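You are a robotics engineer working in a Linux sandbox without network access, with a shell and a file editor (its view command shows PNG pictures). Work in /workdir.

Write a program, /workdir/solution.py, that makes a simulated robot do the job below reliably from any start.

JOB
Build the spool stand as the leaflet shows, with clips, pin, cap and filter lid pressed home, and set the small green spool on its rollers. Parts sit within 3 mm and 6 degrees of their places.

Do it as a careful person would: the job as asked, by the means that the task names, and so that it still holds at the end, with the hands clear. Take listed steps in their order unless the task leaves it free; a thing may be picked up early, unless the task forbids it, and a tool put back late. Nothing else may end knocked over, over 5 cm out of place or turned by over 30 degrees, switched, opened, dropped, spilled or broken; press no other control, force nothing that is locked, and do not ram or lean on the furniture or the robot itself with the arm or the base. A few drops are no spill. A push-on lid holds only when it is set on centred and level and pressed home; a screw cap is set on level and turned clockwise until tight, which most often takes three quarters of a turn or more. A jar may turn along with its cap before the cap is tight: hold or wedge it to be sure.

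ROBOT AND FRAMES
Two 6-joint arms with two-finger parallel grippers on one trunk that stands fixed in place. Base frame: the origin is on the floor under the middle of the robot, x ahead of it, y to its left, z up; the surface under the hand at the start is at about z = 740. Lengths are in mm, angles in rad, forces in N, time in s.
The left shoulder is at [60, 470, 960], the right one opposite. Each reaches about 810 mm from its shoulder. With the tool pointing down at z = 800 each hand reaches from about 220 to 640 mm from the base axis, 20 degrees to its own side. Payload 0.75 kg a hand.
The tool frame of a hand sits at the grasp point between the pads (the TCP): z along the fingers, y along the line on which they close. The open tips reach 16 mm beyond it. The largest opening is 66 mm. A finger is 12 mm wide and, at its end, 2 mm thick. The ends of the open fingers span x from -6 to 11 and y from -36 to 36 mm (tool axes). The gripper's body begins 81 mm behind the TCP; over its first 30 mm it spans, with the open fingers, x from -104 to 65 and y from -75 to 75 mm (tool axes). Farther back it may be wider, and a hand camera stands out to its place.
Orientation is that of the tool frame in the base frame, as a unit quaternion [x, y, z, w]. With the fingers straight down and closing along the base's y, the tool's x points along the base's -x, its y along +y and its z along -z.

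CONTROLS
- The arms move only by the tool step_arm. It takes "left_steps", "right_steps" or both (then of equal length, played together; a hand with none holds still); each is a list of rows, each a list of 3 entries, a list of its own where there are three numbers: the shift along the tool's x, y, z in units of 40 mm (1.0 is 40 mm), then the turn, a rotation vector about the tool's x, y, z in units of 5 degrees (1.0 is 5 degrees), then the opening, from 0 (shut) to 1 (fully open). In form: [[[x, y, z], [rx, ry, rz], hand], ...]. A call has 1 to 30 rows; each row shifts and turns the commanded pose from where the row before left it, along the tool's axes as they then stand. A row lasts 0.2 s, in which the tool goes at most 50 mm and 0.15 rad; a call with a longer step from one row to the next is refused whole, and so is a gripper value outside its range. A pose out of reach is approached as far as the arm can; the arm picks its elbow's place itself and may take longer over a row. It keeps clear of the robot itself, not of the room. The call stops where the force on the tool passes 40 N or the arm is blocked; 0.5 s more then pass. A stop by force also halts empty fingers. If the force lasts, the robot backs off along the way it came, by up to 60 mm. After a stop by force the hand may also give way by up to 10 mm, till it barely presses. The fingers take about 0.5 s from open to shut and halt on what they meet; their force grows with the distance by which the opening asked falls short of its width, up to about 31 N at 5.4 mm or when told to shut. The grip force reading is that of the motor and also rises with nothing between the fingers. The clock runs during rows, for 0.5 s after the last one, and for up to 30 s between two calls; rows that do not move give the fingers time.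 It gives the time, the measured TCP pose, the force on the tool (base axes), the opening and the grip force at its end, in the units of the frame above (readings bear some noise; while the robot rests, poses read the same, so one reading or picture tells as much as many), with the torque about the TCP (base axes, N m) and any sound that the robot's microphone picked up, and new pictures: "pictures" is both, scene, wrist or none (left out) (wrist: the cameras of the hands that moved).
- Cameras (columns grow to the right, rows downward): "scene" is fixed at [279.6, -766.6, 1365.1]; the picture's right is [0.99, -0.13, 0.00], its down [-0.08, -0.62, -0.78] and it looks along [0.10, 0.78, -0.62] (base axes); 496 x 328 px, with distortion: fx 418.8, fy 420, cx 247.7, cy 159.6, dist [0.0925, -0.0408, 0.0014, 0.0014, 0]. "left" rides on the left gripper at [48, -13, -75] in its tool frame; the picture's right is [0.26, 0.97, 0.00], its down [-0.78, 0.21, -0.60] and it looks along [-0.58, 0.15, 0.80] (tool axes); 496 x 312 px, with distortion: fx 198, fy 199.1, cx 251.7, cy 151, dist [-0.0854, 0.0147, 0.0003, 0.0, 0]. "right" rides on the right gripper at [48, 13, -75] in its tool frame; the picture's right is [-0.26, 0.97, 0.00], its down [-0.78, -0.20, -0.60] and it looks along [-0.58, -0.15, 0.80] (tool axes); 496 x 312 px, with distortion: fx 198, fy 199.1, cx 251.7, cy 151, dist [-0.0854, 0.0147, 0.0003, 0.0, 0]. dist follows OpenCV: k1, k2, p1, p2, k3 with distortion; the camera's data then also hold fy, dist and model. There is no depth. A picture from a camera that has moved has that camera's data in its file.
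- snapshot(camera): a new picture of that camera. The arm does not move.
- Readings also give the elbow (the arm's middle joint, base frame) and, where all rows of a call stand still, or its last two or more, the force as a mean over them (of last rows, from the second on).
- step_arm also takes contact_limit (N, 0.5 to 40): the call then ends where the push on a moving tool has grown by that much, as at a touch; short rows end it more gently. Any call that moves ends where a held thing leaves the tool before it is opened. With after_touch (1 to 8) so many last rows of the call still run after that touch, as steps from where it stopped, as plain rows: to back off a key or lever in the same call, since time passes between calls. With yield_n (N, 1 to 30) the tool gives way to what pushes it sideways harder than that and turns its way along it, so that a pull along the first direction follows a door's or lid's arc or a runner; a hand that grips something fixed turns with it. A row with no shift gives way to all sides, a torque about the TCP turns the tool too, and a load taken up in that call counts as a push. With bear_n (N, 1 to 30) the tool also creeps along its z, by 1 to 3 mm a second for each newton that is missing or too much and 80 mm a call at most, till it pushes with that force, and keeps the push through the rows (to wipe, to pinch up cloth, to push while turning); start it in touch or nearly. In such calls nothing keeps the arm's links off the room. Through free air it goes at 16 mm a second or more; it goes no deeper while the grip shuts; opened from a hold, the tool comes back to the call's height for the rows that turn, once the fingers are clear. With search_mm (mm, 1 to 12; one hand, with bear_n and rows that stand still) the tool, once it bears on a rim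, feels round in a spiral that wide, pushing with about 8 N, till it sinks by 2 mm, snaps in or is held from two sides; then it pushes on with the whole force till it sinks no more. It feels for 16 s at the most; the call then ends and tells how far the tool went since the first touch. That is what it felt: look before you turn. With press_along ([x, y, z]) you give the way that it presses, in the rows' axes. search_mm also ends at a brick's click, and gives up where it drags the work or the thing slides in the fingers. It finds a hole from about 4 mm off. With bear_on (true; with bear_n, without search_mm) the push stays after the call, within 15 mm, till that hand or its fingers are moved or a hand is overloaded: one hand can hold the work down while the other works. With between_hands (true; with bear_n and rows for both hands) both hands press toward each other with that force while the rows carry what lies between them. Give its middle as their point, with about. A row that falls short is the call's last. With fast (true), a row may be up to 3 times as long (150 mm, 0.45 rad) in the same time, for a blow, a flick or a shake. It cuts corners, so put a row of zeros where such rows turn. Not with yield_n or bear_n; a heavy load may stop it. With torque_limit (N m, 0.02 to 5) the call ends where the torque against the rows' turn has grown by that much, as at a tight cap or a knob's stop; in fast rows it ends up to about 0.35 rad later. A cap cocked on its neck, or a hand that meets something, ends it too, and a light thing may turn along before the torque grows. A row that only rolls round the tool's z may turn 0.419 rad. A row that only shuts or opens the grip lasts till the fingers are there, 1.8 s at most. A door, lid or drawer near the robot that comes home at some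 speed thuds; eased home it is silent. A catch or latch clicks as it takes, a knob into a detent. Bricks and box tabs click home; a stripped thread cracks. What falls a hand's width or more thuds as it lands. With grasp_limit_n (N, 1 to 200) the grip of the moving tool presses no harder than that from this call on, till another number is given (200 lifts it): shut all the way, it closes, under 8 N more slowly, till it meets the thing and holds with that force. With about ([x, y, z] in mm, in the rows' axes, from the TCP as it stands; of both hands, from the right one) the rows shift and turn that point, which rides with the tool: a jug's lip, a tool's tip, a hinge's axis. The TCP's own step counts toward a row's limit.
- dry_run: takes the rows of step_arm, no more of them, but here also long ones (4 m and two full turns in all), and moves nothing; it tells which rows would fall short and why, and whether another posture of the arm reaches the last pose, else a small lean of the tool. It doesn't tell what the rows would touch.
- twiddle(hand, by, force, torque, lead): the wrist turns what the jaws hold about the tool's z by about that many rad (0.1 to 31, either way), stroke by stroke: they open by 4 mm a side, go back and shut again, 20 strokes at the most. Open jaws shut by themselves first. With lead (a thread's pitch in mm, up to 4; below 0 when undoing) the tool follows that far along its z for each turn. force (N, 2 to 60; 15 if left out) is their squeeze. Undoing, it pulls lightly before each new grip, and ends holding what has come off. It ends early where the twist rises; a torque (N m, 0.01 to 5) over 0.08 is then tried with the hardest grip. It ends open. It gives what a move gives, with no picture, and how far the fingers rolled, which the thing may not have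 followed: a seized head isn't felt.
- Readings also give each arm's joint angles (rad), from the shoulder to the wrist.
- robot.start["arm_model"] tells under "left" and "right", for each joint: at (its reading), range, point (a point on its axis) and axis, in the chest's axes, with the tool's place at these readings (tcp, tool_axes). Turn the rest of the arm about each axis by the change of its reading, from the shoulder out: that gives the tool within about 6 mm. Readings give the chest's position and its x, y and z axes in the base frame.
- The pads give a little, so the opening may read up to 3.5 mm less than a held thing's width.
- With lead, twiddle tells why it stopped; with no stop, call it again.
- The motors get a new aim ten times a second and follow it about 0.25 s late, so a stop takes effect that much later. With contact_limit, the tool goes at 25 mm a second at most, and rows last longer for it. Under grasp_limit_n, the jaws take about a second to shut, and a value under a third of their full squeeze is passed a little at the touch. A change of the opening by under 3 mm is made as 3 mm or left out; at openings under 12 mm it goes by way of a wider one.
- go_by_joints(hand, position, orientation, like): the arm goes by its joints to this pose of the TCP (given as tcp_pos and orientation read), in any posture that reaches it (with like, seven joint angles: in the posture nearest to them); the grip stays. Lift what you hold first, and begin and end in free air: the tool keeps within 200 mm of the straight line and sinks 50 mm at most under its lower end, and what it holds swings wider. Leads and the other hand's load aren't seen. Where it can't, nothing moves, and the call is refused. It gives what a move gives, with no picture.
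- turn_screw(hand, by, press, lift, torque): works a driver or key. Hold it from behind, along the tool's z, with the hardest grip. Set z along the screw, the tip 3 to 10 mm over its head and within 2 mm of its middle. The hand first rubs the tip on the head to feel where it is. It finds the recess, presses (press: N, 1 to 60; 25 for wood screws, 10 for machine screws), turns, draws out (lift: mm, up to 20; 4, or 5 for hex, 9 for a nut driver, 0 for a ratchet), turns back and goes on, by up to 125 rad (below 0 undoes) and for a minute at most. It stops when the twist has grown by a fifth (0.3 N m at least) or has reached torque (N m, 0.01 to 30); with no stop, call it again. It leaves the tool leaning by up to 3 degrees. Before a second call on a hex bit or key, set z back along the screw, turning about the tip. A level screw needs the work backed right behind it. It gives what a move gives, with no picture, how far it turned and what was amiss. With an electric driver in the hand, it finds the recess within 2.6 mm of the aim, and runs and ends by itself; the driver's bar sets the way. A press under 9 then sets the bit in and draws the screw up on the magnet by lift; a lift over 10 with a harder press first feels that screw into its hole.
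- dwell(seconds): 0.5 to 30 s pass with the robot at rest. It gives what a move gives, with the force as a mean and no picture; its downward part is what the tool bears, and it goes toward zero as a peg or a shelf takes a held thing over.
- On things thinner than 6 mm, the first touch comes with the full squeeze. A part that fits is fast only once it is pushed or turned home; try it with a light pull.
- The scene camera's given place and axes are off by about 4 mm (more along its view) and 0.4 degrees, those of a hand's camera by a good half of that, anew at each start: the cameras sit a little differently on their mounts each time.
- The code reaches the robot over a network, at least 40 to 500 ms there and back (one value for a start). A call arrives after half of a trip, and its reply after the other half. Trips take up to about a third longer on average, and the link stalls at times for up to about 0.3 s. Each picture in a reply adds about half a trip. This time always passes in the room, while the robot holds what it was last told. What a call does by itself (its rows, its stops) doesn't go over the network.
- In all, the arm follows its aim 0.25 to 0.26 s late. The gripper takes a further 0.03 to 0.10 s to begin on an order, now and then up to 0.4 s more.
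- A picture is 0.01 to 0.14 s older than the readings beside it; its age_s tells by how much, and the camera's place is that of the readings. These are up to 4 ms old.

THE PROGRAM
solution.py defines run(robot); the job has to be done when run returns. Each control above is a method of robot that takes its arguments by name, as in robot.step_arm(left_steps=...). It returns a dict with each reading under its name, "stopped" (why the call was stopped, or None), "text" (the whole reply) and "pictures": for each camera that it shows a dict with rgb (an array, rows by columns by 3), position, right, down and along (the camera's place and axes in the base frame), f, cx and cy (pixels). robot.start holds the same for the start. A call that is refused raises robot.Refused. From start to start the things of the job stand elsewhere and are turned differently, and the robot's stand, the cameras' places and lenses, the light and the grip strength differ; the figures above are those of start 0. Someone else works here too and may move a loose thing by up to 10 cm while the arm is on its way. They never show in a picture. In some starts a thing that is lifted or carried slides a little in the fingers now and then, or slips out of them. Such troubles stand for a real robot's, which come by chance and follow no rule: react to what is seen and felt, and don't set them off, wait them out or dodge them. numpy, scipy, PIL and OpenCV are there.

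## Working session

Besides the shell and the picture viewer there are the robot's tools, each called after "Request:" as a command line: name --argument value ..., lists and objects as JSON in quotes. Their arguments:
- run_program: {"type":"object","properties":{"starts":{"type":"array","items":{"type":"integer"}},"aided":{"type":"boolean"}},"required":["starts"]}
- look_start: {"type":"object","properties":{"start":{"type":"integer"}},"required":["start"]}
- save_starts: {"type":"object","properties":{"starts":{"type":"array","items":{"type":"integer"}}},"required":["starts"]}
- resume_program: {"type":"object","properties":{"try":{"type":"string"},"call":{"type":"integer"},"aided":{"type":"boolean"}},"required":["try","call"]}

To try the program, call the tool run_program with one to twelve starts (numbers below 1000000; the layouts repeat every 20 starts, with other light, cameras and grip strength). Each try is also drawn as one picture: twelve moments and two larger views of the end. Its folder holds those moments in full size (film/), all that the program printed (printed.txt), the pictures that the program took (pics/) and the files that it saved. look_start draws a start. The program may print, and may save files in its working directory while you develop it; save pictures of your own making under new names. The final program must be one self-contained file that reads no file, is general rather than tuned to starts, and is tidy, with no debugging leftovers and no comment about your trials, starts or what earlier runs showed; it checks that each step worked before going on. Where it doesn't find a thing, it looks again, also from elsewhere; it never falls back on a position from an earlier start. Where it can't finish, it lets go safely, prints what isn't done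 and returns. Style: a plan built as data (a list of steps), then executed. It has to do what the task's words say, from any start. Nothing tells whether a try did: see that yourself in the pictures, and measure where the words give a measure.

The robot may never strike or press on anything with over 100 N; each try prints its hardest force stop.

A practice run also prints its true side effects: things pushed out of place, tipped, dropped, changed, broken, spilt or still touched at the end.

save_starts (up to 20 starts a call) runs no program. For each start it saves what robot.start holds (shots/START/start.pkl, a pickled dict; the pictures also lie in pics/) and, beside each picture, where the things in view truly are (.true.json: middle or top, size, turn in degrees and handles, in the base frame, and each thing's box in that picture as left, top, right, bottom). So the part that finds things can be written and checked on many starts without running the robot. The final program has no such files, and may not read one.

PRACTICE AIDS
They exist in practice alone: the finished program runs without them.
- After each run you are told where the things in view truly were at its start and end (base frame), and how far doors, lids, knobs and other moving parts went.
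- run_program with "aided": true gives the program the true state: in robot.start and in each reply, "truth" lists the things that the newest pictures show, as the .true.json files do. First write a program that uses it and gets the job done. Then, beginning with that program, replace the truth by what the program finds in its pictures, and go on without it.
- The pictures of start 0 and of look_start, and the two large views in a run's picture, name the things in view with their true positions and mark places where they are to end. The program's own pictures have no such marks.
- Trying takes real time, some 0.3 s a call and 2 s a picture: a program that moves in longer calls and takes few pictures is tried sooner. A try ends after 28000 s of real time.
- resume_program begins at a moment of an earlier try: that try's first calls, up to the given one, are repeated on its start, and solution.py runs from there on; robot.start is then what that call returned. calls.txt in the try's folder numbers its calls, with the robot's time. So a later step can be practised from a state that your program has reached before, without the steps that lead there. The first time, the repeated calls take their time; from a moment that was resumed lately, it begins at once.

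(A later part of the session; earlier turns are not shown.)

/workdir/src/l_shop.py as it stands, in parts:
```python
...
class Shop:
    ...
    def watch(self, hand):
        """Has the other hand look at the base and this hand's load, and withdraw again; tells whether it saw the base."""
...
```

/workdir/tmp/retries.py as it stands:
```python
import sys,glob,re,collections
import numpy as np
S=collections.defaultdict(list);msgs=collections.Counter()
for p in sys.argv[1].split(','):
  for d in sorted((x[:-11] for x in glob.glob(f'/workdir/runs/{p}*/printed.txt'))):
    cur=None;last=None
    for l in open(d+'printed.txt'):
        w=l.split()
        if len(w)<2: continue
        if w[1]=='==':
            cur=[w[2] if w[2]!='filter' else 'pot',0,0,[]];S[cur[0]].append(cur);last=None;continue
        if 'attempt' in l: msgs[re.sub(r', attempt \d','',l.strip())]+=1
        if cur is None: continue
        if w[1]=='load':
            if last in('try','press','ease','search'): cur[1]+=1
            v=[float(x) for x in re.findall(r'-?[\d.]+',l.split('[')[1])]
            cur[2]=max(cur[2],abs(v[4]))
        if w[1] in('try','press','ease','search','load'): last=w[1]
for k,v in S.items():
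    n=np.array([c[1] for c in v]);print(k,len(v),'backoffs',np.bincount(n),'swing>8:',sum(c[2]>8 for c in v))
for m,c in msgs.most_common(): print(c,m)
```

Request:
run_program --starts '[508,509,510,511,512,513,514,515,516,517,518,519]' --aided true

```text
start 508: the program ran to its end; ended at 705 s after 376 calls; force stops 0; side effects: none; picture: runs/068_start508/film.png
truly, at the start (base frame, mm): spool stand base middle [447.0, 13.0, 750.0], turned 153.0 degrees; side cheek middle [361.0, 335.0, 770.0], turned -80.0 degrees; spool roller middle [396.0, 251.0, 758.0], turned -80.0 degrees; side cheek middle [420.0, 346.0, 770.0], turned -80.0 degrees; spool roller middle [406.0, 197.0, 758.0], turned -80.0 degrees; filter pot middle [433.0, -193.0, 761.0], turned -82.0 degrees; filter wad middle [442.0, -263.0, 759.0], turned -82.0 degrees; guide pulley middle [517.0, -253.0, 751.0], turned -82.0 degrees; small green spool middle [513.0, 309.0, 814.0], turned -80.0 degrees; axle clip middle [358.0, -198.0, 756.0], turned -82.0 degrees; axle clip middle [365.0, -253.0, 756.0], turned -82.0 degrees; axle clip middle [373.0, -307.0, 756.0], turned -82.0 degrees; axle clip middle [380.0, -362.0, 756.0], turned -82.0 degrees; filter lid middle [452.0, -337.0, 752.0], turned -82.0 degrees; pulley pin middle [507.0, -183.0, 764.0], turned -82.0 degrees; pin cap middle [527.0, -327.0, 751.0], turned -82.0 degrees
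truly, at the end (base frame, mm): spool stand base middle [422.0, -17.0, 750.0], turned -35.0 degrees; side cheek middle [364.0, -18.0, 772.0], turned -35.0 degrees; spool roller middle [352.0, 32.0, 780.0], turned -35.0 degrees; side cheek middle [403.0, 38.0, 772.0], turned -35.0 degrees; spool roller middle [415.0, -11.0, 780.0], turned 145.0 degrees; filter pot middle [464.0, -46.0, 763.0], turned -83.0 degrees; small green spool middle [385.0, 12.0, 851.0], turned -35.0 degrees; axle clip middle [333.0, 4.0, 798.0], turned -35.0 degrees; axle clip middle [395.0, -40.0, 798.0], turned 145.0 degrees; filter lid middle [464.0, -46.0, 782.0], turned -52.0 degrees; spool stand fittings tray middle [449.0, -273.0, 748.0], turned -82.0 degrees; spool stand parts tray middle [454.0, 298.0, 746.0], turned -80.0 degrees

start 509: the program ran to its end; ended at 646 s after 327 calls; force stops 0; side effects: none; picture: runs/068_start509/film.png
truly, at the start (base frame, mm): spool stand base middle [422.0, 25.0, 750.0], turned 23.0 degrees; side cheek middle [312.0, 371.0, 770.0], turned -88.0 degrees; spool roller middle [334.0, 282.0, 758.0], turned -88.0 degrees; side cheek middle [372.0, 372.0, 770.0], turned -88.0 degrees; spool roller middle [336.0, 227.0, 758.0], turned -88.0 degrees; filter pot middle [395.0, -167.0, 761.0], turned -92.0 degrees; filter wad middle [393.0, -237.0, 759.0], turned -92.0 degrees; guide pulley middle [468.0, -239.0, 751.0], turned -92.0 degrees; small green spool middle [458.0, 321.0, 814.0], turned -88.0 degrees; axle clip middle [320.0, -159.0, 756.0], turned -92.0 degrees; axle clip middle [318.0, -214.0, 756.0], turned -92.0 degrees; axle clip middle [317.0, -269.0, 756.0], turned -92.0 degrees; axle clip middle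 [315.0, -324.0, 756.0], turned -92.0 degrees; filter lid middle [390.0, -312.0, 752.0], turned -92.0 degrees; pulley pin middle [470.0, -169.0, 764.0], turned -92.0 degrees; pin cap middle [465.0, -314.0, 751.0], turned -92.0 degrees
truly, at the end (base frame, mm): spool stand base middle [382.0, -21.0, 750.0], turned -21.0 degrees; side cheek middle [326.0, -36.0, 772.0], turned -21.0 degrees; spool roller middle [374.0, -17.0, 780.0], turned 159.0 degrees; filter pot middle [431.0, -39.0, 763.0], turned -81.0 degrees; guide pulley middle [476.0, -56.0, 767.0], turned 33.0 degrees; small green spool middle [338.0, -3.0, 851.0], turned -21.0 degrees; axle clip middle [361.0, -49.0, 798.0], turned 158.0 degrees; axle clip middle [290.0, -22.0, 798.0], turned 159.0 degrees; filter lid middle [431.0, -39.0, 782.0], turned -57.0 degrees; pin cap middle [476.0, -57.0, 783.0], turned -73.0 degrees; spool stand parts tray middle [399.0, 319.0, 746.0], turned -89.0 degrees; spool stand fittings tray middle [397.0, -247.0, 748.0], turned -92.0 degrees

start 510: the program ran to its end; ended at 794 s after 386 calls; force stops 0; side effects: none; picture: runs/068_start510/film.png
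truly, at the start (base frame, mm): spool stand base middle [416.0, 19.0, 750.0], turned 26.0 degrees; side cheek middle [348.0, 370.0, 770.0], turned -95.0 degrees; spool roller middle [359.0, 280.0, 758.0], turned -95.0 degrees; side cheek middle [407.0, 364.0, 770.0], turned -95.0 degrees; spool roller middle [354.0, 225.0, 758.0], turned -95.0 degrees; filter pot middle [394.0, -228.0, 761.0], turned -77.0 degrees; filter wad middle [410.0, -296.0, 759.0], turned -77.0 degrees; guide pulley middle [483.0, -279.0, 751.0], turned -77.0 degrees; small green spool middle [487.0, 303.0, 814.0], turned -95.0 degrees; axle clip middle [320.0, -240.0, 756.0], turned -77.0 degrees; axle clip middle [333.0, -294.0, 756.0], turned -77.0 degrees; axle clip middle [345.0, -347.0, 756.0], turned -77.0 degrees; axle clip middle [358.0, -401.0, 756.0], turned -77.0 degrees; filter lid middle [428.0, -369.0, 752.0], turned -77.0 degrees; pulley pin middle [467.0, -211.0, 764.0], turned -77.0 degrees; pin cap middle [501.0, -352.0, 751.0], turned -77.0 degrees
truly, at the end (base frame, mm): spool stand base middle [391.0, -16.0, 750.0], turned -24.0 degrees; side cheek middle [333.0, -28.0, 772.0], turned -24.0 degrees; spool roller middle [382.0, -12.0, 780.0], turned 156.0 degrees; filter pot middle [437.0, -37.0, 763.0], turned -49.0 degrees; guide pulley middle [482.0, -57.0, 767.0], turned 80.0 degrees; small green spool middle [348.0, 4.0, 851.0], turned -24.0 degrees; axle clip middle [368.0, -44.0, 798.0], turned 156.0 degrees; axle clip middle [298.0, -13.0, 798.0], turned -25.0 degrees; filter lid middle [437.0, -37.0, 782.0], turned -34.0 degrees; pin cap middle [483.0, -57.0, 783.0], turned -58.0 degrees; spool stand fittings tray middle [414.0, -307.0, 748.0], turned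 -76.0 degrees; spool stand parts tray middle [427.0, 308.0, 746.0], turned -95.0 degrees

start 511: the program ran to its end; ended at 686 s after 312 calls; force stops 0; side effects: none; picture: runs/068_start511/film.png
truly, at the start (base frame, mm): spool stand base middle [473.0, 44.0, 750.0], turned -91.0 degrees; side cheek middle [366.0, 410.0, 770.0], turned -95.0 degrees; spool roller middle [379.0, 319.0, 758.0], turned -95.0 degrees; side cheek middle [426.0, 405.0, 770.0], turned -95.0 degrees; spool roller middle [374.0, 265.0, 758.0], turned -95.0 degrees; filter pot middle [446.0, -149.0, 761.0], turned -87.0 degrees; filter wad middle [450.0, -219.0, 759.0], turned -87.0 degrees; guide pulley middle [525.0, -215.0, 751.0], turned -87.0 degrees; small green spool middle [506.0, 345.0, 814.0], turned -95.0 degrees; axle clip middle [371.0, -148.0, 756.0], turned -87.0 degrees; axle clip middle [374.0, -203.0, 756.0], turned -87.0 degrees; axle clip middle [377.0, -258.0, 756.0], turned -87.0 degrees; axle clip middle [379.0, -313.0, 756.0], turned -87.0 degrees; filter lid middle [454.0, -294.0, 752.0], turned -87.0 degrees; pulley pin middle [521.0, -146.0, 764.0], turned -87.0 degrees; pin cap middle [529.0, -290.0, 751.0], turned -87.0 degrees
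truly, at the end (base frame, mm): spool stand base middle [430.0, 19.0, 750.0], turned -27.0 degrees; side cheek middle [372.0, 10.0, 772.0], turned -27.0 degrees; spool roller middle [422.0, 23.0, 780.0], turned 154.0 degrees; filter pot middle [475.0, -4.0, 763.0], turned -75.0 degrees; guide pulley middle [520.0, -26.0, 767.0], turned -35.0 degrees; small green spool middle [387.0, 40.0, 851.0], turned -26.0 degrees; axle clip middle [406.0, -7.0, 798.0], turned -26.0 degrees; axle clip middle [338.0, 27.0, 798.0], turned 152.0 degrees; filter lid middle [475.0, -4.0, 782.0], turned -66.0 degrees; pin cap middle [520.0, -26.0, 783.0], turned -56.0 degrees; spool stand parts tray middle [446.0, 349.0, 746.0], turned -95.0 degrees; spool stand fittings tray middle [452.0, -229.0, 748.0], turned -87.0 degrees

start 512: the program ran to its end; ended at 615 s after 306 calls; force stops 0; side effects: none; picture: runs/068_start512/film.png
truly, at the start (base frame, mm): spool stand base middle [341.0, -16.0, 750.0], turned -98.0 degrees; side cheek middle [348.0, 395.0, 770.0], turned -103.0 degrees; spool roller middle [347.0, 304.0, 758.0], turned -103.0 degrees; side cheek middle [406.0, 382.0, 770.0], turned -103.0 degrees; spool roller middle [335.0, 251.0, 758.0], turned -103.0 degrees; filter pot middle [424.0, -245.0, 761.0], turned -105.0 degrees; filter wad middle [406.0, -312.0, 759.0], turned -105.0 degrees; guide pulley middle [478.0, -332.0, 751.0], turned -105.0 degrees; small green spool middle [477.0, 311.0, 814.0], turned -103.0 degrees; axle clip middle [353.0, -220.0, 756.0], turned -105.0 degrees; axle clip middle [339.0, -273.0, 756.0], turned -105.0 degrees; axle clip middle [324.0, -327.0, 756.0], turned -105.0 degrees; axle clip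 middle [310.0, -380.0, 756.0], turned -105.0 degrees; filter lid middle [387.0, -385.0, 752.0], turned -105.0 degrees; pin cap middle [459.0, -404.0, 751.0], turned -105.0 degrees; spool stand fittings tray middle [408.0, -323.0, 748.0], turned -105.0 degrees
truly, at the end (base frame, mm): spool stand base middle [362.0, -39.0, 750.0], turned -53.0 degrees; side cheek middle [306.0, -21.0, 772.0], turned -53.0 degrees; side cheek middle [360.0, 20.0, 772.0], turned 127.0 degrees; spool roller middle [357.0, -31.0, 780.0], turned 127.0 degrees; filter pot middle [393.0, -79.0, 763.0], turned -91.0 degrees; guide pulley middle [422.0, -119.0, 767.0], turned -36.0 degrees; small green spool middle [335.0, 0.0, 851.0], turned -53.0 degrees; axle clip middle [283.0, 9.0, 798.0], turned -54.0 degrees; axle clip middle [329.0, -52.0, 798.0], turned -53.0 degrees; filter lid middle [393.0, -79.0, 782.0], turned -78.0 degrees; pin cap middle [423.0, -119.0, 783.0], turned -63.0 degrees; spool stand fittings tray middle [409.0, -325.0, 748.0], turned -105.0 degrees; spool stand parts tray middle [419.0, 325.0, 746.0], turned -103.0 degrees

start 513: the program ran to its end; ended at 662 s after 311 calls; force stops 0; side effects: none; picture: runs/068_start513/film.png
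truly, at the start (base frame, mm): spool stand base middle [405.0, -4.0, 750.0], turned -166.0 degrees; side cheek middle [320.0, 395.0, 770.0], turned -94.0 degrees; spool roller middle [333.0, 305.0, 758.0], turned -94.0 degrees; side cheek middle [380.0, 390.0, 770.0], turned -94.0 degrees; spool roller middle [329.0, 250.0, 758.0], turned -94.0 degrees; filter pot middle [420.0, -167.0, 761.0], turned -94.0 degrees; filter wad middle [415.0, -236.0, 759.0], turned -94.0 degrees; guide pulley middle [490.0, -242.0, 751.0], turned -94.0 degrees; small green spool middle [461.0, 331.0, 814.0], turned -94.0 degrees; axle clip middle [346.0, -156.0, 756.0], turned -94.0 degrees; axle clip middle [342.0, -211.0, 756.0], turned -94.0 degrees; axle clip middle [338.0, -266.0, 756.0], turned -94.0 degrees; axle clip middle [333.0, -321.0, 756.0], turned -94.0 degrees; filter lid middle [409.0, -311.0, 752.0], turned -94.0 degrees; pulley pin middle [495.0, -172.0, 764.0], turned -94.0 degrees; pin cap middle [484.0, -317.0, 751.0], turned -94.0 degrees
truly, at the end (base frame, mm): spool stand base middle [381.0, -19.0, 750.0], turned -28.0 degrees; side cheek middle [323.0, -27.0, 772.0], turned -28.0 degrees; spool roller middle [306.0, 22.0, 780.0], turned -28.0 degrees; side cheek middle [355.0, 33.0, 772.0], turned 152.0 degrees; spool roller middle [373.0, -14.0, 780.0], turned 152.0 degrees; filter pot middle [426.0, -43.0, 763.0], turned -80.0 degrees; guide pulley middle [469.0, -67.0, 767.0], turned -101.0 degrees; small green spool middle [340.0, 4.0, 851.0], turned -28.0 degrees; axle clip middle [356.0, -44.0, 798.0], turned 151.0 degrees; axle clip middle [290.0, -9.0, 798.0], turned -29.0 degrees; filter lid middle [426.0, -43.0, 782.0], turned -61.0 degrees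; pin cap middle [469.0, -67.0, 783.0], turned -61.0 degrees; spool stand parts tray middle [401.0, 334.0, 746.0], turned -94.0 degrees; spool stand fittings tray middle [418.0, -249.0, 748.0], turned -94.0 degrees

start 514: the program ran to its end; ended at 742 s after 321 calls; force stops 0; side effects: none; picture: runs/068_start514/film.png
truly, at the start (base frame, mm): spool stand base middle [344.0, 90.0, 750.0], turned 96.0 degrees; side cheek middle [329.0, 453.0, 770.0], turned -89.0 degrees; spool roller middle [351.0, 364.0, 758.0], turned -89.0 degrees; side cheek middle [389.0, 454.0, 770.0], turned -89.0 degrees; spool roller middle [352.0, 309.0, 758.0], turned -89.0 degrees; filter pot middle [400.0, -157.0, 761.0], turned -87.0 degrees; filter wad middle [404.0, -226.0, 759.0], turned -87.0 degrees; guide pulley middle [479.0, -222.0, 751.0], turned -87.0 degrees; small green spool middle [475.0, 402.0, 814.0], turned -89.0 degrees; axle clip middle [325.0, -156.0, 756.0], turned -87.0 degrees; axle clip middle [328.0, -211.0, 756.0], turned -87.0 degrees; axle clip middle [332.0, -266.0, 756.0], turned -87.0 degrees; axle clip middle [335.0, -321.0, 756.0], turned -87.0 degrees; filter lid middle [409.0, -301.0, 752.0], turned -87.0 degrees; pulley pin middle [475.0, -152.0, 764.0], turned -87.0 degrees; pin cap middle [484.0, -297.0, 751.0], turned -87.0 degrees
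truly, at the end (base frame, mm): spool stand base middle [375.0, -30.0, 750.0], turned -9.0 degrees; side cheek middle [323.0, -56.0, 772.0], turned 171.0 degrees; spool roller middle [366.0, -28.0, 780.0], turned 171.0 degrees; filter pot middle [426.0, -37.0, 763.0], turned -64.0 degrees; guide pulley middle [474.0, -45.0, 767.0], turned 46.0 degrees; small green spool middle [328.0, -21.0, 851.0], turned -9.0 degrees; axle clip middle [360.0, -62.0, 798.0], turned 171.0 degrees; axle clip middle [285.0, -50.0, 798.0], turned 171.0 degrees; filter lid middle [426.0, -37.0, 782.0], turned -53.0 degrees; pin cap middle [474.0, -45.0, 783.0], turned -57.0 degrees; spool stand parts tray middle [416.0, 401.0, 746.0], turned -89.0 degrees; spool stand fittings tray middle [408.0, -238.0, 748.0], turned -86.0 degrees; spool stand leaflet middle [704.0, 216.0, 873.0], turned -76.0 degrees

start 515: the program ran to its end; ended at 660 s after 306 calls; force stops 0; side effects: none; picture: runs/068_start515/film.png
truly, at the start (base frame, mm): spool stand base middle [466.0, 52.0, 750.0], turned -74.0 degrees; side cheek middle [360.0, 396.0, 770.0], turned -95.0 degrees; spool roller middle [373.0, 305.0, 758.0], turned -95.0 degrees; side cheek middle [420.0, 391.0, 770.0], turned -95.0 degrees; spool roller middle [368.0, 251.0, 758.0], turned -95.0 degrees; filter pot middle [479.0, -202.0, 761.0], turned -106.0 degrees; filter wad middle [459.0, -270.0, 759.0], turned -106.0 degrees; guide pulley middle [532.0, -290.0, 751.0], turned -106.0 degrees; small green spool middle [500.0, 330.0, 814.0], turned -95.0 degrees; axle clip middle [408.0, -177.0, 756.0], turned -106.0 degrees; axle clip middle [393.0, -230.0, 756.0], turned -106.0 degrees; axle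 clip middle [378.0, -283.0, 756.0], turned -106.0 degrees; axle clip middle [362.0, -335.0, 756.0], turned -106.0 degrees; filter lid middle [439.0, -342.0, 752.0], turned -106.0 degrees; pulley pin middle [551.0, -223.0, 764.0], turned -106.0 degrees; pin cap middle [511.0, -363.0, 751.0], turned -106.0 degrees
truly, at the end (base frame, mm): spool stand base middle [419.0, -27.0, 750.0], turned -41.0 degrees; side cheek middle [361.0, -22.0, 772.0], turned -41.0 degrees; side cheek middle [405.0, 30.0, 772.0], turned -41.0 degrees; spool roller middle [412.0, -21.0, 780.0], turned 139.0 degrees; filter pot middle [457.0, -60.0, 763.0], turned -106.0 degrees; small green spool middle [384.0, 5.0, 851.0], turned -41.0 degrees; axle clip middle [332.0, 3.0, 798.0], turned -40.0 degrees; axle clip middle [390.0, -46.0, 798.0], turned -41.0 degrees; filter lid middle [457.0, -60.0, 782.0], turned -76.0 degrees; pin cap middle [495.0, -92.0, 783.0], turned -83.0 degrees; spool stand parts tray middle [440.0, 334.0, 746.0], turned -95.0 degrees; spool stand fittings tray middle [461.0, -282.0, 748.0], turned -106.0 degrees

start 516: the program ran to its end; ended at 783 s after 405 calls; force stops 0; side effects: none; picture: runs/068_start516/film.png
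truly, at the start (base frame, mm): spool stand base middle [484.0, 33.0, 750.0], turned 47.0 degrees; side cheek middle [364.0, 355.0, 770.0], turned -74.0 degrees; spool roller middle [409.0, 275.0, 758.0], turned -74.0 degrees; side cheek middle [422.0, 372.0, 770.0], turned -74.0 degrees; spool roller middle [424.0, 223.0, 758.0], turned -74.0 degrees; filter pot middle [455.0, -168.0, 761.0], turned -88.0 degrees; filter wad middle [458.0, -238.0, 759.0], turned -88.0 degrees; guide pulley middle [533.0, -235.0, 751.0], turned -88.0 degrees; small green spool middle [518.0, 345.0, 814.0], turned -74.0 degrees; axle clip middle [380.0, -167.0, 756.0], turned -88.0 degrees; axle clip middle [382.0, -222.0, 756.0], turned -88.0 degrees; axle clip middle [384.0, -277.0, 756.0], turned -88.0 degrees; axle clip middle [387.0, -331.0, 756.0], turned -88.0 degrees; filter lid middle [461.0, -313.0, 752.0], turned -88.0 degrees; pin cap middle [536.0, -310.0, 751.0], turned -88.0 degrees; spool stand fittings tray middle [463.0, -248.0, 748.0], turned -88.0 degrees
truly, at the end (base frame, mm): spool stand base middle [370.0, 4.0, 750.0], turned -28.0 degrees; side cheek middle [312.0, -4.0, 772.0], turned -28.0 degrees; filter pot middle [416.0, -20.0, 763.0], turned -72.0 degrees; guide pulley middle [459.0, -44.0, 767.0], turned 141.0 degrees; small green spool middle [327.0, 24.0, 851.0], turned -28.0 degrees; axle clip middle [278.0, 14.0, 798.0], turned -28.0 degrees; filter lid middle [416.0, -20.0, 782.0], turned -66.0 degrees; pin cap middle [459.0, -44.0, 783.0], turned -79.0 degrees; spool stand parts tray middle [461.0, 327.0, 746.0], turned -73.0 degrees; spool stand fittings tray middle [463.0, -249.0, 748.0], turned -87.0 degrees

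start 517: the program ran to its end; ended at 684 s after 338 calls; force stops 0; side effects: none; picture: runs/068_start517/film.png
truly, at the start (base frame, mm): spool stand base middle [396.0, 18.0, 750.0], turned -140.0 degrees; side cheek middle [321.0, 359.0, 770.0], turned -80.0 degrees; spool roller middle [356.0, 274.0, 758.0], turned -80.0 degrees; side cheek middle [381.0, 369.0, 770.0], turned -80.0 degrees; spool roller middle [366.0, 220.0, 758.0], turned -80.0 degrees; filter pot middle [425.0, -254.0, 761.0], turned -102.0 degrees; filter wad middle [409.0, -322.0, 759.0], turned -102.0 degrees; guide pulley middle [483.0, -338.0, 751.0], turned -102.0 degrees; small green spool middle [473.0, 331.0, 814.0], turned -80.0 degrees; axle clip middle [352.0, -233.0, 756.0], turned -102.0 degrees; axle clip middle [341.0, -286.0, 756.0], turned -102.0 degrees; axle clip middle [329.0, -340.0, 756.0], turned -102.0 degrees; axle clip middle [317.0, -394.0, 756.0], turned -102.0 degrees; filter lid middle [393.0, -395.0, 752.0], turned -102.0 degrees; pulley pin middle [498.0, -270.0, 764.0], turned -102.0 degrees; pin cap middle [466.0, -412.0, 751.0], turned -102.0 degrees
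truly, at the end (base frame, mm): spool stand base middle [314.0, -46.0, 750.0], turned -102.0 degrees; side cheek middle [357.0, -7.0, 772.0], turned -102.0 degrees; spool roller middle [332.0, 38.0, 780.0], turned 78.0 degrees; side cheek middle [290.0, 7.0, 772.0], turned 78.0 degrees; spool roller middle [316.0, -37.0, 780.0], turned -102.0 degrees; guide pulley middle [293.0, -145.0, 767.0], turned -65.0 degrees; small green spool middle [324.0, 0.0, 851.0], turned -102.0 degrees; axle clip middle [365.0, 31.0, 798.0], turned -102.0 degrees; axle clip middle [298.0, 45.0, 798.0], turned -104.0 degrees; axle clip middle [349.0, -44.0, 798.0], turned -102.0 degrees; axle clip middle [283.0, -30.0, 798.0], turned -102.0 degrees; filter lid middle [304.0, -97.0, 782.0], turned -62.0 degrees; pin cap middle [293.0, -145.0, 783.0], turned -52.0 degrees; spool stand parts tray middle [414.0, 320.0, 746.0], turned -80.0 degrees; spool stand fittings tray middle [411.0, -334.0, 748.0], turned -103.0 degrees

start 518: the program ran to its end; ended at 699 s after 352 calls; force stops 0; side effects: none; picture: runs/068_start518/film.png
truly, at the start (base frame, mm): spool stand base middle [429.0, -9.0, 750.0], turned -52.0 degrees; side cheek middle [363.0, 339.0, 770.0], turned -85.0 degrees; spool roller middle [391.0, 252.0, 758.0], turned -85.0 degrees; side cheek middle [423.0, 345.0, 770.0], turned -85.0 degrees; spool roller middle [396.0, 198.0, 758.0], turned -85.0 degrees; filter pot middle [475.0, -221.0, 761.0], turned -88.0 degrees; filter wad middle [477.0, -291.0, 759.0], turned -88.0 degrees; guide pulley middle [552.0, -288.0, 751.0], turned -88.0 degrees; small green spool middle [512.0, 299.0, 814.0], turned -85.0 degrees; axle clip middle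 [399.0, -219.0, 756.0], turned -88.0 degrees; axle clip middle [401.0, -274.0, 756.0], turned -88.0 degrees; axle clip middle [403.0, -329.0, 756.0], turned -88.0 degrees; axle clip middle [405.0, -384.0, 756.0], turned -88.0 degrees; filter lid middle [480.0, -366.0, 752.0], turned -88.0 degrees; pulley pin middle [549.0, -218.0, 764.0], turned -88.0 degrees; pin cap middle [555.0, -363.0, 751.0], turned -88.0 degrees
truly, at the end (base frame, mm): spool stand base middle [415.0, -23.0, 750.0], turned -36.0 degrees; side cheek middle [357.0, -23.0, 772.0], turned -36.0 degrees; side cheek middle [397.0, 32.0, 772.0], turned 144.0 degrees; spool roller middle [407.0, -18.0, 780.0], turned 144.0 degrees; filter pot middle [457.0, -53.0, 763.0], turned -69.0 degrees; guide pulley middle [496.0, -82.0, 767.0], turned -5.0 degrees; small green spool middle [377.0, 5.0, 851.0], turned -36.0 degrees; axle clip middle [326.0, -1.0, 798.0], turned -36.0 degrees; axle clip middle [388.0, -45.0, 798.0], turned 143.0 degrees; axle clip middle [427.0, 10.0, 798.0], turned -35.0 degrees; axle clip middle [366.0, 55.0, 798.0], turned -36.0 degrees; filter lid middle [457.0, -53.0, 782.0], turned -70.0 degrees; pin cap middle [496.0, -82.0, 783.0], turned -112.0 degrees; spool stand parts tray middle [453.0, 294.0, 746.0], turned -85.0 degrees; spool stand fittings tray middle [479.0, -301.0, 748.0], turned -88.0 degrees

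start 519: the program ran to its end; ended at 703 s after 333 calls; force stops 0; side effects: none; picture: runs/068_start519/film.png
truly, at the start (base frame, mm): spool stand base middle [333.0, 90.0, 750.0], turned 81.0 degrees; side cheek middle [310.0, 447.0, 770.0], turned -90.0 degrees; spool roller middle [329.0, 358.0, 758.0], turned -90.0 degrees; side cheek middle [370.0, 447.0, 770.0], turned -90.0 degrees; spool roller middle [329.0, 303.0, 758.0], turned -90.0 degrees; filter pot middle [432.0, -132.0, 761.0], turned -92.0 degrees; filter wad middle [429.0, -202.0, 759.0], turned -92.0 degrees; guide pulley middle [504.0, -206.0, 751.0], turned -92.0 degrees; small green spool middle [455.0, 392.0, 814.0], turned -90.0 degrees; axle clip middle [357.0, -124.0, 756.0], turned -92.0 degrees; axle clip middle [355.0, -179.0, 756.0], turned -92.0 degrees; axle clip middle [352.0, -234.0, 756.0], turned -92.0 degrees; axle clip middle [350.0, -289.0, 756.0], turned -92.0 degrees; filter lid middle [426.0, -277.0, 752.0], turned -92.0 degrees; pulley pin middle [507.0, -136.0, 764.0], turned -92.0 degrees; pin cap middle [501.0, -281.0, 751.0], turned -92.0 degrees
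truly, at the end (base frame, mm): spool stand base middle [360.0, -17.0, 750.0], turned -10.0 degrees; side cheek middle [308.0, -43.0, 772.0], turned -10.0 degrees; spool roller middle [276.0, -4.0, 780.0], turned -10.0 degrees; side cheek middle [319.0, 25.0, 772.0], turned 170.0 degrees; spool roller middle [351.0, -17.0, 780.0], turned 170.0 degrees; filter pot middle [410.0, -26.0, 763.0], turned -83.0 degrees; guide pulley middle [459.0, -34.0, 767.0], turned 53.0 degrees; small green spool middle [314.0, -9.0, 851.0], turned -10.0 degrees; axle clip middle [357.0, 18.0, 798.0], turned 170.0 degrees; axle clip middle [282.0, 31.0, 798.0], turned 170.0 degrees; axle clip middle [345.0, -49.0, 798.0], turned 169.0 degrees; axle clip middle [270.0, -36.0, 798.0], turned 169.0 degrees; filter lid middle [410.0, -26.0, 782.0], turned -72.0 degrees; pin cap middle [459.0, -35.0, 783.0], turned -65.0 degrees; spool stand parts tray middle [395.0, 392.0, 746.0], turned -91.0 degrees; spool stand fittings tray middle [432.0, -215.0, 748.0], turned -92.0 degrees
```

```bash
cd /workdir && python3 tmp/retries.py 068; grep -L "is built" runs/068*/printed.txt; python3 tmp/sp.py 068; grep -h "^watch\| watch\|nowatch" runs/06[68]*/printed.txt | cut -c1-60 | awk '{print $2,$3,$4,$5}' | sort | uniq -c | sort -rn | head -40
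```

```text
cheek 24 backoffs [19  5] swing>8: 0
roller 24 backoffs [22  1  0  0  1] swing>8: 1
clip 50 backoffs [47  3] swing>8: 0
pot 12 backoffs [9 2 0 0 1] swing>8: 0
wad 15 backoffs [14  1] swing>8: 0
lid 12 backoffs [10  2] swing>8: 1
pin 12 backoffs [11  1] swing>8: 0
pulley 12 backoffs [12] swing>8: 0
cap 12 backoffs [9 2 1] swing>8: 0
spool 18 backoffs [18] swing>8: 0
6 spool on the rollers: the part sits off its middle
3 wad in the pot: the part is not as it was
2 clip over an axle: the part is not as it was
068_start508 374 x 0.6 y 2.5 z 101.0 yaw 0.0 left [-74. -17. 257.] 374 left True 0.93 [-0.7 1.9 0.2 | -0.3 1.1 0.1]
068_start509 325 x -0.0 y 1.0 z 101.0 yaw 0.0 left [-44.  -8. 278.] 325 left True 0.99 [-1.1 0.2 0.1 | -0.3 0.2 0.2]
068_start510 384 x 0.1 y 0.8 z 101.0 yaw 0.0 left [-44. -13. 270.] 384 left True 1.00 [-0.8 0.6 -0.1 | -0.1 0.1 -0.2]
068_start511 310 x -0.3 y -0.8 z 101.0 yaw 1.0 left [-43. -15. 276.] 310 left True 1.00 [-1.9 -0.1 0.4 | -0.1 0.2 0.3]
068_start512 304 x 0.1 y 1.9 z 101.0 yaw 0.0 left [-41. -13. 271.] 304 left True 0.99 [-2.1 1.0 0.4 | -0.2 0.2 0.3]
068_start513 309 x 0.5 y 1.1 z 101.0 yaw 0.0 left [-47. -24. 273.] 309 left True 1.00 [-0.9 -0.3 -0.2 | -0.1 0.1 0.2]
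068_start514 319 x -0.3 y 1.5 z 101.0 yaw 0.0 left [-62. -15. 266.] 319 left True 0.99 [-2.2 1.0 -0.2 | -0.1 0.2 0.0]
068_start515 304 x 0.1 y 1.2 z 101.0 yaw 0.0 left [-63.  -3. 263.] 304 left True 0.98 [-0.4 1.3 0.3 | -0.1 0.0 0.1]
068_start516 403 x 0.1 y -2.5 z 101.0 yaw 0.0 left [-47. -21. 267.] 403 left True 1.00 [-0.9 -2.7 0.3 | 0.0 0.3 0.0]
068_start517 336 x 0.4 y 0.2 z 101.0 yaw 0.0 right [ 42. -15. 271.] 336 left True 0.96 [0.9 0.1 0.5 | -0.1 -0.1 -0.1]
068_start518 350 x 0.3 y 0.3 z 101.0 yaw 0.0 left [-53. -10. 272.] 350 left True 0.95 [-2.9 -1.0 1.9 | -1.5 -0.1 0.5]
068_start519 331 x 0.8 y -0.1 z 101.0 yaw 0.0 left [-39.  -9. 264.] 331 left True 0.97 [-1.0 -1.2 -0.3 | -0.1 0.1 0.1]
0.5940930420099333 1.278350022217741 12
      2 watch True -16 0.00
      1 watch True 7 0.97
      1 watch True 6 0.90
      1 watch True -9 0.87
      1 watch True -52 1.00
      1 watch True -38 1.00
      1 watch True -36 0.99
      1 watch True -34 0.93
      1 watch True -32 0.90
      1 watch True -31 0.95
      1 watch True -3 0.99
      1 watch True -25 0.85
      1 watch True -24 0.00
      1 watch True -23 0.00
      1 watch True -22 0.93
      1 watch True -22 0.85
      1 watch True -22 0.82
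      1 watch True -21 0.86
      1 watch True -2 1.00
      1 watch True -17 0.87
      1 watch True -16 0.86
      1 watch True -16 0.84
      1 watch True -16 0.83
      1 watch True -11 0.96
      1 watch True -11 0.94
      1 watch True -1 1.00
      1 watch False -24 0.00
      1 watch False -23 0.00
      1 watch False -18 0.00
      1 watch False -14 0.00
      1 nowatch   
```

```bash
cd /workdir && awk '/== spool/{p=1} p' runs/068_start516/printed.txt | grep -v '^$' | cut -c1-190 | head -120; cat src/h_hand.py
```

```text
325 == spool on the rollers left price 2 lean 0/0
327 hover True 0.98 [-1.1 1.6 2.8 | 0.0 -0.0 0.0]
328 around True 0.95 [-0.3 -0.5 -2.0 | -0.1 -0.2 -0.1]
330 shut 44.8 26.7 True 0.97 [-0.2 -0.8 -0.7 | 0.0 -0.1 -0.2]
332 base unseen 0.00
333 found base [368.5   2.8 760. ] 0.88 0.73
333 watch True -16 0.00 
334 seat 0.00 [2.3 5.0 48.7 | 0.7 -0.1 -1.2]
334 load 0.98 [-0.6 -0.5 1.0 | 0.2 -0.0 0.1]
335 seat 0.00 [0.4 -0.4 28.1 | -0.2 0.3 0.5]
337 aim [-0.6 0.5 24.8 | 0.2 0.2 0.1]
338 try 18.5 [0.0 0.2 16.5 | 0.0 -0.0 0.1] [ 1.4 -1.8  1.2] 
341 try 2.5 [-0.1 -0.0 -0.7 | -0.3 -0.1 0.1] [ 1.1 -3.1  2.4] 
344 left True 0.99 [-0.6 -3.2 0.4 | 0.0 0.2 0.3] 
spool on the rollers, attempt 1: the part sits off its middle
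345 == spool on the rollers left price 2 lean 0/0
346 hover True 0.94 [-0.3 0.1 -0.2 | -0.1 0.1 0.1]
347 around True 0.98 [-1.6 -1.4 -0.8 | -0.4 0.1 -0.5]
349 shut 44.8 27.2 True 0.95 [-0.1 -0.4 -1.4 | -0.6 -0.1 -0.0]
351 base unseen 0.00
352 watch True -16 0.86 
353 seat 0.00 [0.9 6.7 48.2 | 0.9 0.4 -0.5]
353 load 1.00 [-0.4 -0.7 1.4 | 0.4 -0.4 -0.0]
354 seat 0.00 [0.0 -1.8 29.1 | 0.1 0.0 -0.3]
358 aim [0.4 -0.7 27.7 | -0.2 0.1 0.0]
359 try 18.5 [-0.5 1.1 14.1 | 0.3 -0.0 0.2] [ 3.2 -3.4  0.6] 
362 try 2.5 [0.2 -0.1 0.2 | 0.1 0.0 -0.1] [-0.3  1.9  0.4] 
365 left True 0.98 [-0.9 -3.5 0.2 | -0.1 0.2 0.2] 
spool on the rollers, attempt 2: the part sits off its middle
366 == spool on the rollers left price 2 lean 0/0
367 hover True 1.00 [-0.2 0.2 0.0 | -0.2 0.1 0.1]
368 around True 0.96 [-0.1 -1.6 -2.4 | 0.2 0.1 -0.4]
370 shut 44.8 27.3 True 0.97 [-0.5 -0.2 0.6 | -0.4 0.2 0.0]
372 base unseen 0.00
373 watch True -16 0.83 
374 seat 0.00 [-1.0 5.9 48.2 | 1.1 0.4 -0.6]
374 load 0.97 [0.2 -0.6 -0.4 | 0.3 -0.1 -0.1]
375 seat 0.00 [1.4 -0.9 29.4 | 0.1 -0.1 0.0]
376 aim [0.1 0.3 26.1 | 0.3 0.1 -0.0]
377 try 18.5 [0.5 0.2 18.0 | 0.1 -0.1 0.0] [ 1.7 -1.6  1. ] 
379 try 2.5 [-0.1 -0.6 -0.0 | -0.1 0.2 -0.4] [ 0.  -2.1  3.4] 
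382 left True 1.00 [-0.4 -4.3 0.7 | -0.0 0.1 0.1] 
spool on the rollers, attempt 3: the part sits off its middle
383 == spool on the rollers left price 2 lean 0/0
384 hover True 1.00 [-0.3 0.3 0.0 | 0.0 0.0 0.0]
385 around True 0.99 [-0.3 0.1 -0.9 | -0.3 -0.4 0.0]
390 shut 44.8 27.2 True 0.98 [-1.4 0.2 -3.2 | 0.4 0.5 -0.0]
392 base unseen 0.00
393 found base [368.7   3.9 760. ] 0.84 0.74
393 watch True -16 0.00 
394 seat 0.00 [-1.7 6.4 46.3 | 0.9 -0.2 -0.6]
394 load 0.99 [1.8 -0.1 3.2 | -0.3 0.7 0.0]
395 seat 0.00 [2.6 -0.9 29.2 | -0.1 0.0 -0.0]
397 aim [-0.2 -0.6 26.3 | 0.3 0.1 0.0]
398 try 18.5 [-0.8 0.7 14.7 | 0.1 0.1 0.0] [ 3.6 -9.  -0.3] 
400 try 2.5 [-0.2 -0.5 0.6 | -0.1 -0.0 -0.0] [ 1.  -1.8  2.7] 
403 left True 1.00 [-0.9 -2.7 0.3 | 0.0 0.3 0.0] 
The spool stand is built and the spool is on its rollers.
.
# ---------------------------------------------------------------- hands

FULL_OPENING = 66.0
OFFSET_SIGMA = np.array([0.8, 0.8, 0.8, 2.5, 2.5, 3.0]) * DEG
SLACK_SIGMA = np.array([0.6, 0.8, 0.8, 2.5, 2.5, 2.5]) * 1e-3
DRAG = np.array([[0, -16, -4, 0, -2, -2], [4, 12.5, 6.5, 0, 0, 3]]).T * 1e-3
STIFFNESS = np.array([70, 280, 280, 33, 110, 15]) * 1e3
DRAG_NOISE = np.array([1.0, 2.0, 3.0, 3.0, 4.0, 3.0]) * 1e-3


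class Hand:
    """One arm: its readings, its estimated true pose, and moves that allow for the joints' friction."""
    carrier = None

    def __init__(self, robot, side, belief):
        self.robot, self.side, self.belief = robot, side, belief
        self.offsets, self.slack = Angles(np.zeros(6)), Angles(np.zeros(6))
        belief.reset(self.offsets, OFFSET_SIGMA)
        belief.reset(self.slack, SLACK_SIGMA)
        self.joints, self.mount, self.cast_colour = None, None, None
        self.fingers = [Body((name, side), np.eye(4), self) for name in ("tip", "blade") for side in (1, -1)]
        self.snapped = self.lost = False
        self.take(robot.start)
        self.command, self.grip, self.adrift = self.reading, FULL_OPENING, True
        self.drag, self.drag_cov = DRAG.copy(), np.tile(np.diag([4e-3, 1e-3]) ** 2, (6, 1, 1))
        self.mount = inverse(self.reading) @ self.view.reported
        self.cast_colour = self.view.cast_colour
        self.camera = Body(None, self.mount, self)
        belief.reset(self.camera, spread(3.0, 0.35))

    @property
    def pose(self):
        return tool_pose(self.side, self.joints + self.offsets.value + self.slack.value)

    @property
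    def position(self):
        return self.pose[:3, 3]

    def held_up(self, goal):
        """Whether the tool bears on something above this pose."""
        return self.force[2] > 7 and self.position[2] > goal[2, 3] + 1

    def twists(self):
        twists = joint_twists(self.side, self.joints + self.offsets.value)
        return [(self.offsets, twists), (self.slack, twists)]

    def take(self, reply):
        """Takes in the readings and the picture of a reply."""
        self.reply = reply  # dev
        self.view = None
        self.snapped |= "snap" in reply.get("text", "").partition("heard:")[2].partition("\n")[0]
        self.lost |= "left the tool" in reply.get("text", "")
        self.opening = reply[self.side + "_opening"]
        self.force = np.array(reply.get(self.side + "_mean force", reply[self.side + "_contact_force"]))
        for finger in self.fingers:
            finger.value = shift(y=finger.kind[1] * self.opening / 2)
        turn = Rotation.from_quat(reply[self.side + "_orientation"]).as_matrix()
        if self.side in (reply.get("pictures") or {}):
            self.view = View(reply["pictures"][self.side], self.cast_colour)
            if self.mount is not None:
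                turn = (self.view.reported @ inverse(self.mount))[:3, :3]
        self.reading = pose(reply[self.side + "_tcp_pos"], turn)
        before, self.joints = self.joints, joints_for(self.side, self.reading)
        if before is not None:
            kept = np.exp(-np.linalg.norm(self.joints - before) / 0.25)
            self.slack.value = self.slack.value * kept
            self.belief.fade(self.slack, kept)
            self.belief.doubt(self.slack, SLACK_SIGMA * np.sqrt(1 - kept ** 2))
        return reply

    def aim(self, goal):
        """The joint readings at which the tool truly has this pose."""
        return joints_for(self.side, goal) - self.offsets.value - self.slack.value

    def send(self, commands, look=False, **options):
        """Plays commanded poses as rows, one pose each."""
        for first in range(0, len(commands), 30):
            rows, played = [], [self.command] + commands[first:first + 30]
            for last, command in zip(played, played[1:]):
                step = inverse(last) @ command
                rows.append([list(step[:3, 3] / 40), list(rotvec(step) / DEG / 5), self.grip / FULL_OPENING])
            pictures = {"pictures": "wrist"} if look and first + 30 >= len(commands) else {}
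            reply = self.take(self.robot.step_arm(**{self.side + "_steps": rows}, **pictures, **options))
            self.command = played[-1]
            if reply["stopped"] or "out of reach" in reply["text"]:
                self.command = min((nudge(a, gap(a, b) * t) for a, b in zip(played, played[1:])
                                    for t in np.linspace(0, 1, 21)),
                                   key=lambda T: np.linalg.norm(T[:3, 3] - self.reading[:3, 3]))
                if "measured one" in reply["text"]:
                    self.command = self.resting_command()
                self.drag_cov[:, 0, 0] += 5e-3 ** 2
                self.adrift = True
                return False
        return True

    def resting_command(self, swing=0.0):
        """The command under which the arm, on its way down, would come to rest where it is; the first joint may lag."""
        return tool_pose(self.side, self.joints + self.drag[:, 0] + np.r_[swing, 0.7 * self.drag[1:3, 1], 0, 0, 0])

    def path(self, start, goal, speed):
        """Poses that take the wrist straight to a goal, rolling the way round that it allows."""
        a, b = joints_for(self.side, start), joints_for(self.side, goal)
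        roll = (b[0] - a[0]) - (b[5] - a[5]) - (b[3] * np.cos(b[4]) - a[3] * np.cos(a[4]))
        roll += wrap(heading(goal) - heading(start) - roll)
        start, goal = start @ shift(z=-HAND_LENGTH), goal @ shift(z=-HAND_LENGTH)
        step = gap(start, pose(goal[:3, 3], (spin(Z, -roll) @ goal)[:3, :3]))
        count = int(max(np.linalg.norm(step[:3]), 300 * np.hypot(roll, np.linalg.norm(step[3:]))) / (0.2 * speed)) + 1
        return [nudge(nudge(start, step * t), np.r_[0, 0, 0, 0, 0, roll * t]) @ shift(z=HAND_LENGTH)
                for t in np.arange(1, count + 1) / count]

    def go(self, *goals, speed=150.0, look=False, free=True, push=0.0):
        """Moves through true tool poses, leading each joint by as much as its friction holds it back."""
        start, joints, commands, way = self.pose, self.joints, [], np.zeros(6)
        give = np.r_[-Z, np.cross(self.position, -Z)] @ joint_twists(self.side, joints) * push / STIFFNESS
        for goal in goals:
            for T in self.path(start, goal, speed):
                aim = self.aim(T)
                way, joints = np.clip(0.5 * way + (aim - joints) / 1e-3, -1, 1), aim
                way[0] /= 1 + min(4, ((aim[0] - self.joints[0]) / 0.03) ** 2)
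                commands += self.bridge(commands[-1] if commands else self.command,
                                        tool_pose(self.side, aim + give + self.drag[:, 0] + way * self.drag[:, 1]))
            start = goal
        before = self.joints
        arrived = self.send(commands + commands[-1:], look)
        if arrived and free and not push and not self.held_up(goals[-1]):
            self.learn_drag(way, np.abs(self.joints - before).max())
        return arrived

    @staticmethod
    def bridge(last, command):
        """The command, in as many rows as its distance from the last one asks for."""
        step = gap(last, command)
        count = int(max(np.linalg.norm(step[:3]) / 48, np.linalg.norm(step[3:]) / 0.145)) + 1
        return [nudge(last, step * (k + 1) / count) for k in range(count)]

    def learn_drag(self, way, travel):
        """Updates each joint's sag and friction from how far it came to rest behind its command."""
        behind = joints_for(self.side, self.command) - self.joints
        for drag, cov, lag, sign, noise in zip(self.drag, self.drag_cov, behind, way, DRAG_NOISE):
            cov += np.diag([(0.015 * travel) ** 2 + (0.6 * noise) ** 2, (0.001 * travel) ** 2])
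            slope = np.array([1.0, sign])
            gain = cov @ slope / (slope @ cov @ slope + noise ** 2)
            drag += gain * (lag - slope @ drag)
            cov -= np.outer(gain, slope @ cov)

    def settle(self, goal, within, tries=4, look=False):
        """Goes to a pose and corrects until the readings put the tool near enough to it."""
        for _ in range(tries):
            self.go(goal, speed=80.0)
            if (np.abs(gap(self.pose, goal)[:3]) < within).all() or self.held_up(goal):
                break
        if look:
            self.snapshot()

    def feel_round(self, width):
        """Bears lightly down and spirals till the load sinks in; the force then tells how far aside the command lies."""
        self.send([self.command] * 2, bear_n=3, search_mm=width, press_along=list(-self.pose[2, :3]))
        self.send([self.command] * 6)
        twist = np.cross(self.position - shoulder(self.side), self.force)[2]
        self.command, self.adrift = self.resting_command(-twist / STIFFNESS[0]), True

    def slacken(self):
        """Stops pushing and barely holds the load for a moment, so that it can swing between the pads."""
        self.go(self.pose, free=False)
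        for squeeze in (1, 200):
            self.send([self.command] * 5, grasp_limit_n=squeeze)

    def resync(self):
        """In free air: makes the robot's commanded pose a known one again."""
        if not self.adrift:
            return
        with suppress(self.robot.Refused):
            self.take(self.robot.go_by_joints(hand=self.side, position=list(self.command[:3, 3]),
                                              orientation=list(Rotation.from_matrix(self.command[:3, :3]).as_quat())))
            self.adrift = False

    def snapshot(self):
        self.send([self.command], look=True)

    def set_grip(self, opening, look=False):
        """Moves the fingers, with no lead left on the joints, so that the arm does not creep meanwhile."""
        self.grip = float(np.clip(opening, 0, FULL_OPENING))
        if not opening:
            self.snapped = self.lost = False
        for _ in range(2):
            still = tool_pose(self.side, self.joints + self.drag[:, 0])
            if self.send(self.bridge(self.command, still) + [still] * 2, look):
                break
```

```bash
cd /workdir && python3 - <<'E'
import cv2,glob,numpy as np
fs=sorted(glob.glob('runs/068_start516/v*watch.jpg'))[1:2]+sorted(glob.glob('runs/068_start516/v*spool_left.jpg'))[1:2]
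cv2.imwrite('tmp/o.png',np.vstack([cv2.imread(f) for f in fs]))
E
for r in 063 066 068; do for d in runs/${r}_*; do echo "$d $(awk '/== spool/{p=1} p' $d/printed.txt | grep ' left True\| watch\|nowatch' | sed 's/.*left True [0-9.]* \[[-0-9.]* \([-0-9.]*\).*/y=\1/; s/^[ 0-9]*watch \(.\)[a-z]* \([-0-9]*\).*/w\1\2/' | tr '\n' ' ')"; done; done
```

```text
runs/063_start472 wT-4 y=1.3 
runs/063_start473 y=-2.7 wT-11 y=0.3 
runs/063_start474 wT-33 y=-1.9 wT58 y=-0.2 
runs/063_start475 wT-5 y=-0.7 
runs/063_start476 wT-26 y=0.2 
runs/063_start477 wT-2 y=-0.3 
runs/063_start478 wT-9 y=1.1 
runs/063_start479 wT-39 y=-0.6 
runs/063_start480 wT-24 y=0.1 
runs/063_start481 wT-20 y=0.8 
runs/063_start482 wT-23 y=-0.1 
runs/063_start483 wT-22 y=1.8 wT-22 y=-2.1 
runs/066_start484 wT6 y=0.6 
runs/066_start485 wT-36 y=-0.2 
runs/066_start486 wT-31 y=-0.1 
runs/066_start487 wT-32 y=-1.0 
runs/066_start488 wT-24 y=0.9 wF-24 y=-0.4 
runs/066_start489 wT-22 y=-0.9 
runs/066_start490 wT-22 y=-0.5 
runs/066_start491 wT-23 y=-1.7 wT-22 y=0.9 
runs/066_start492 wT-1 y=-0.4 
runs/066_start493 wT-17 y=-1.1 
runs/066_start494 wT-38 y=-1.5 
runs/066_start495 wT-11 y=-2.0 wT-11 y=-1.6 
runs/068_start508 wF-14 y=-1.0 wT-16 y=-2.7 y=1.9 
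runs/068_start509 wT-25 y=0.2 
runs/068_start510 wF-23 y=0.6 
runs/068_start511 wT-21 y=-0.1 
runs/068_start512 wT7 y=1.0 
runs/068_start513 wF-18 y=-0.3 
runs/068_start514 y=1.0 
runs/068_start515 wT-9 y=1.3 
runs/068_start516 wT-16 y=-3.2 wT-16 y=-3.5 wT-16 y=-4.3 wT-16 y=-2.7 
runs/068_start517 wT-2 y=-2.5 wT-3 y=0.1 
runs/068_start518 y=-1.0 
runs/068_start519 wT-34 y=-1.2 
```

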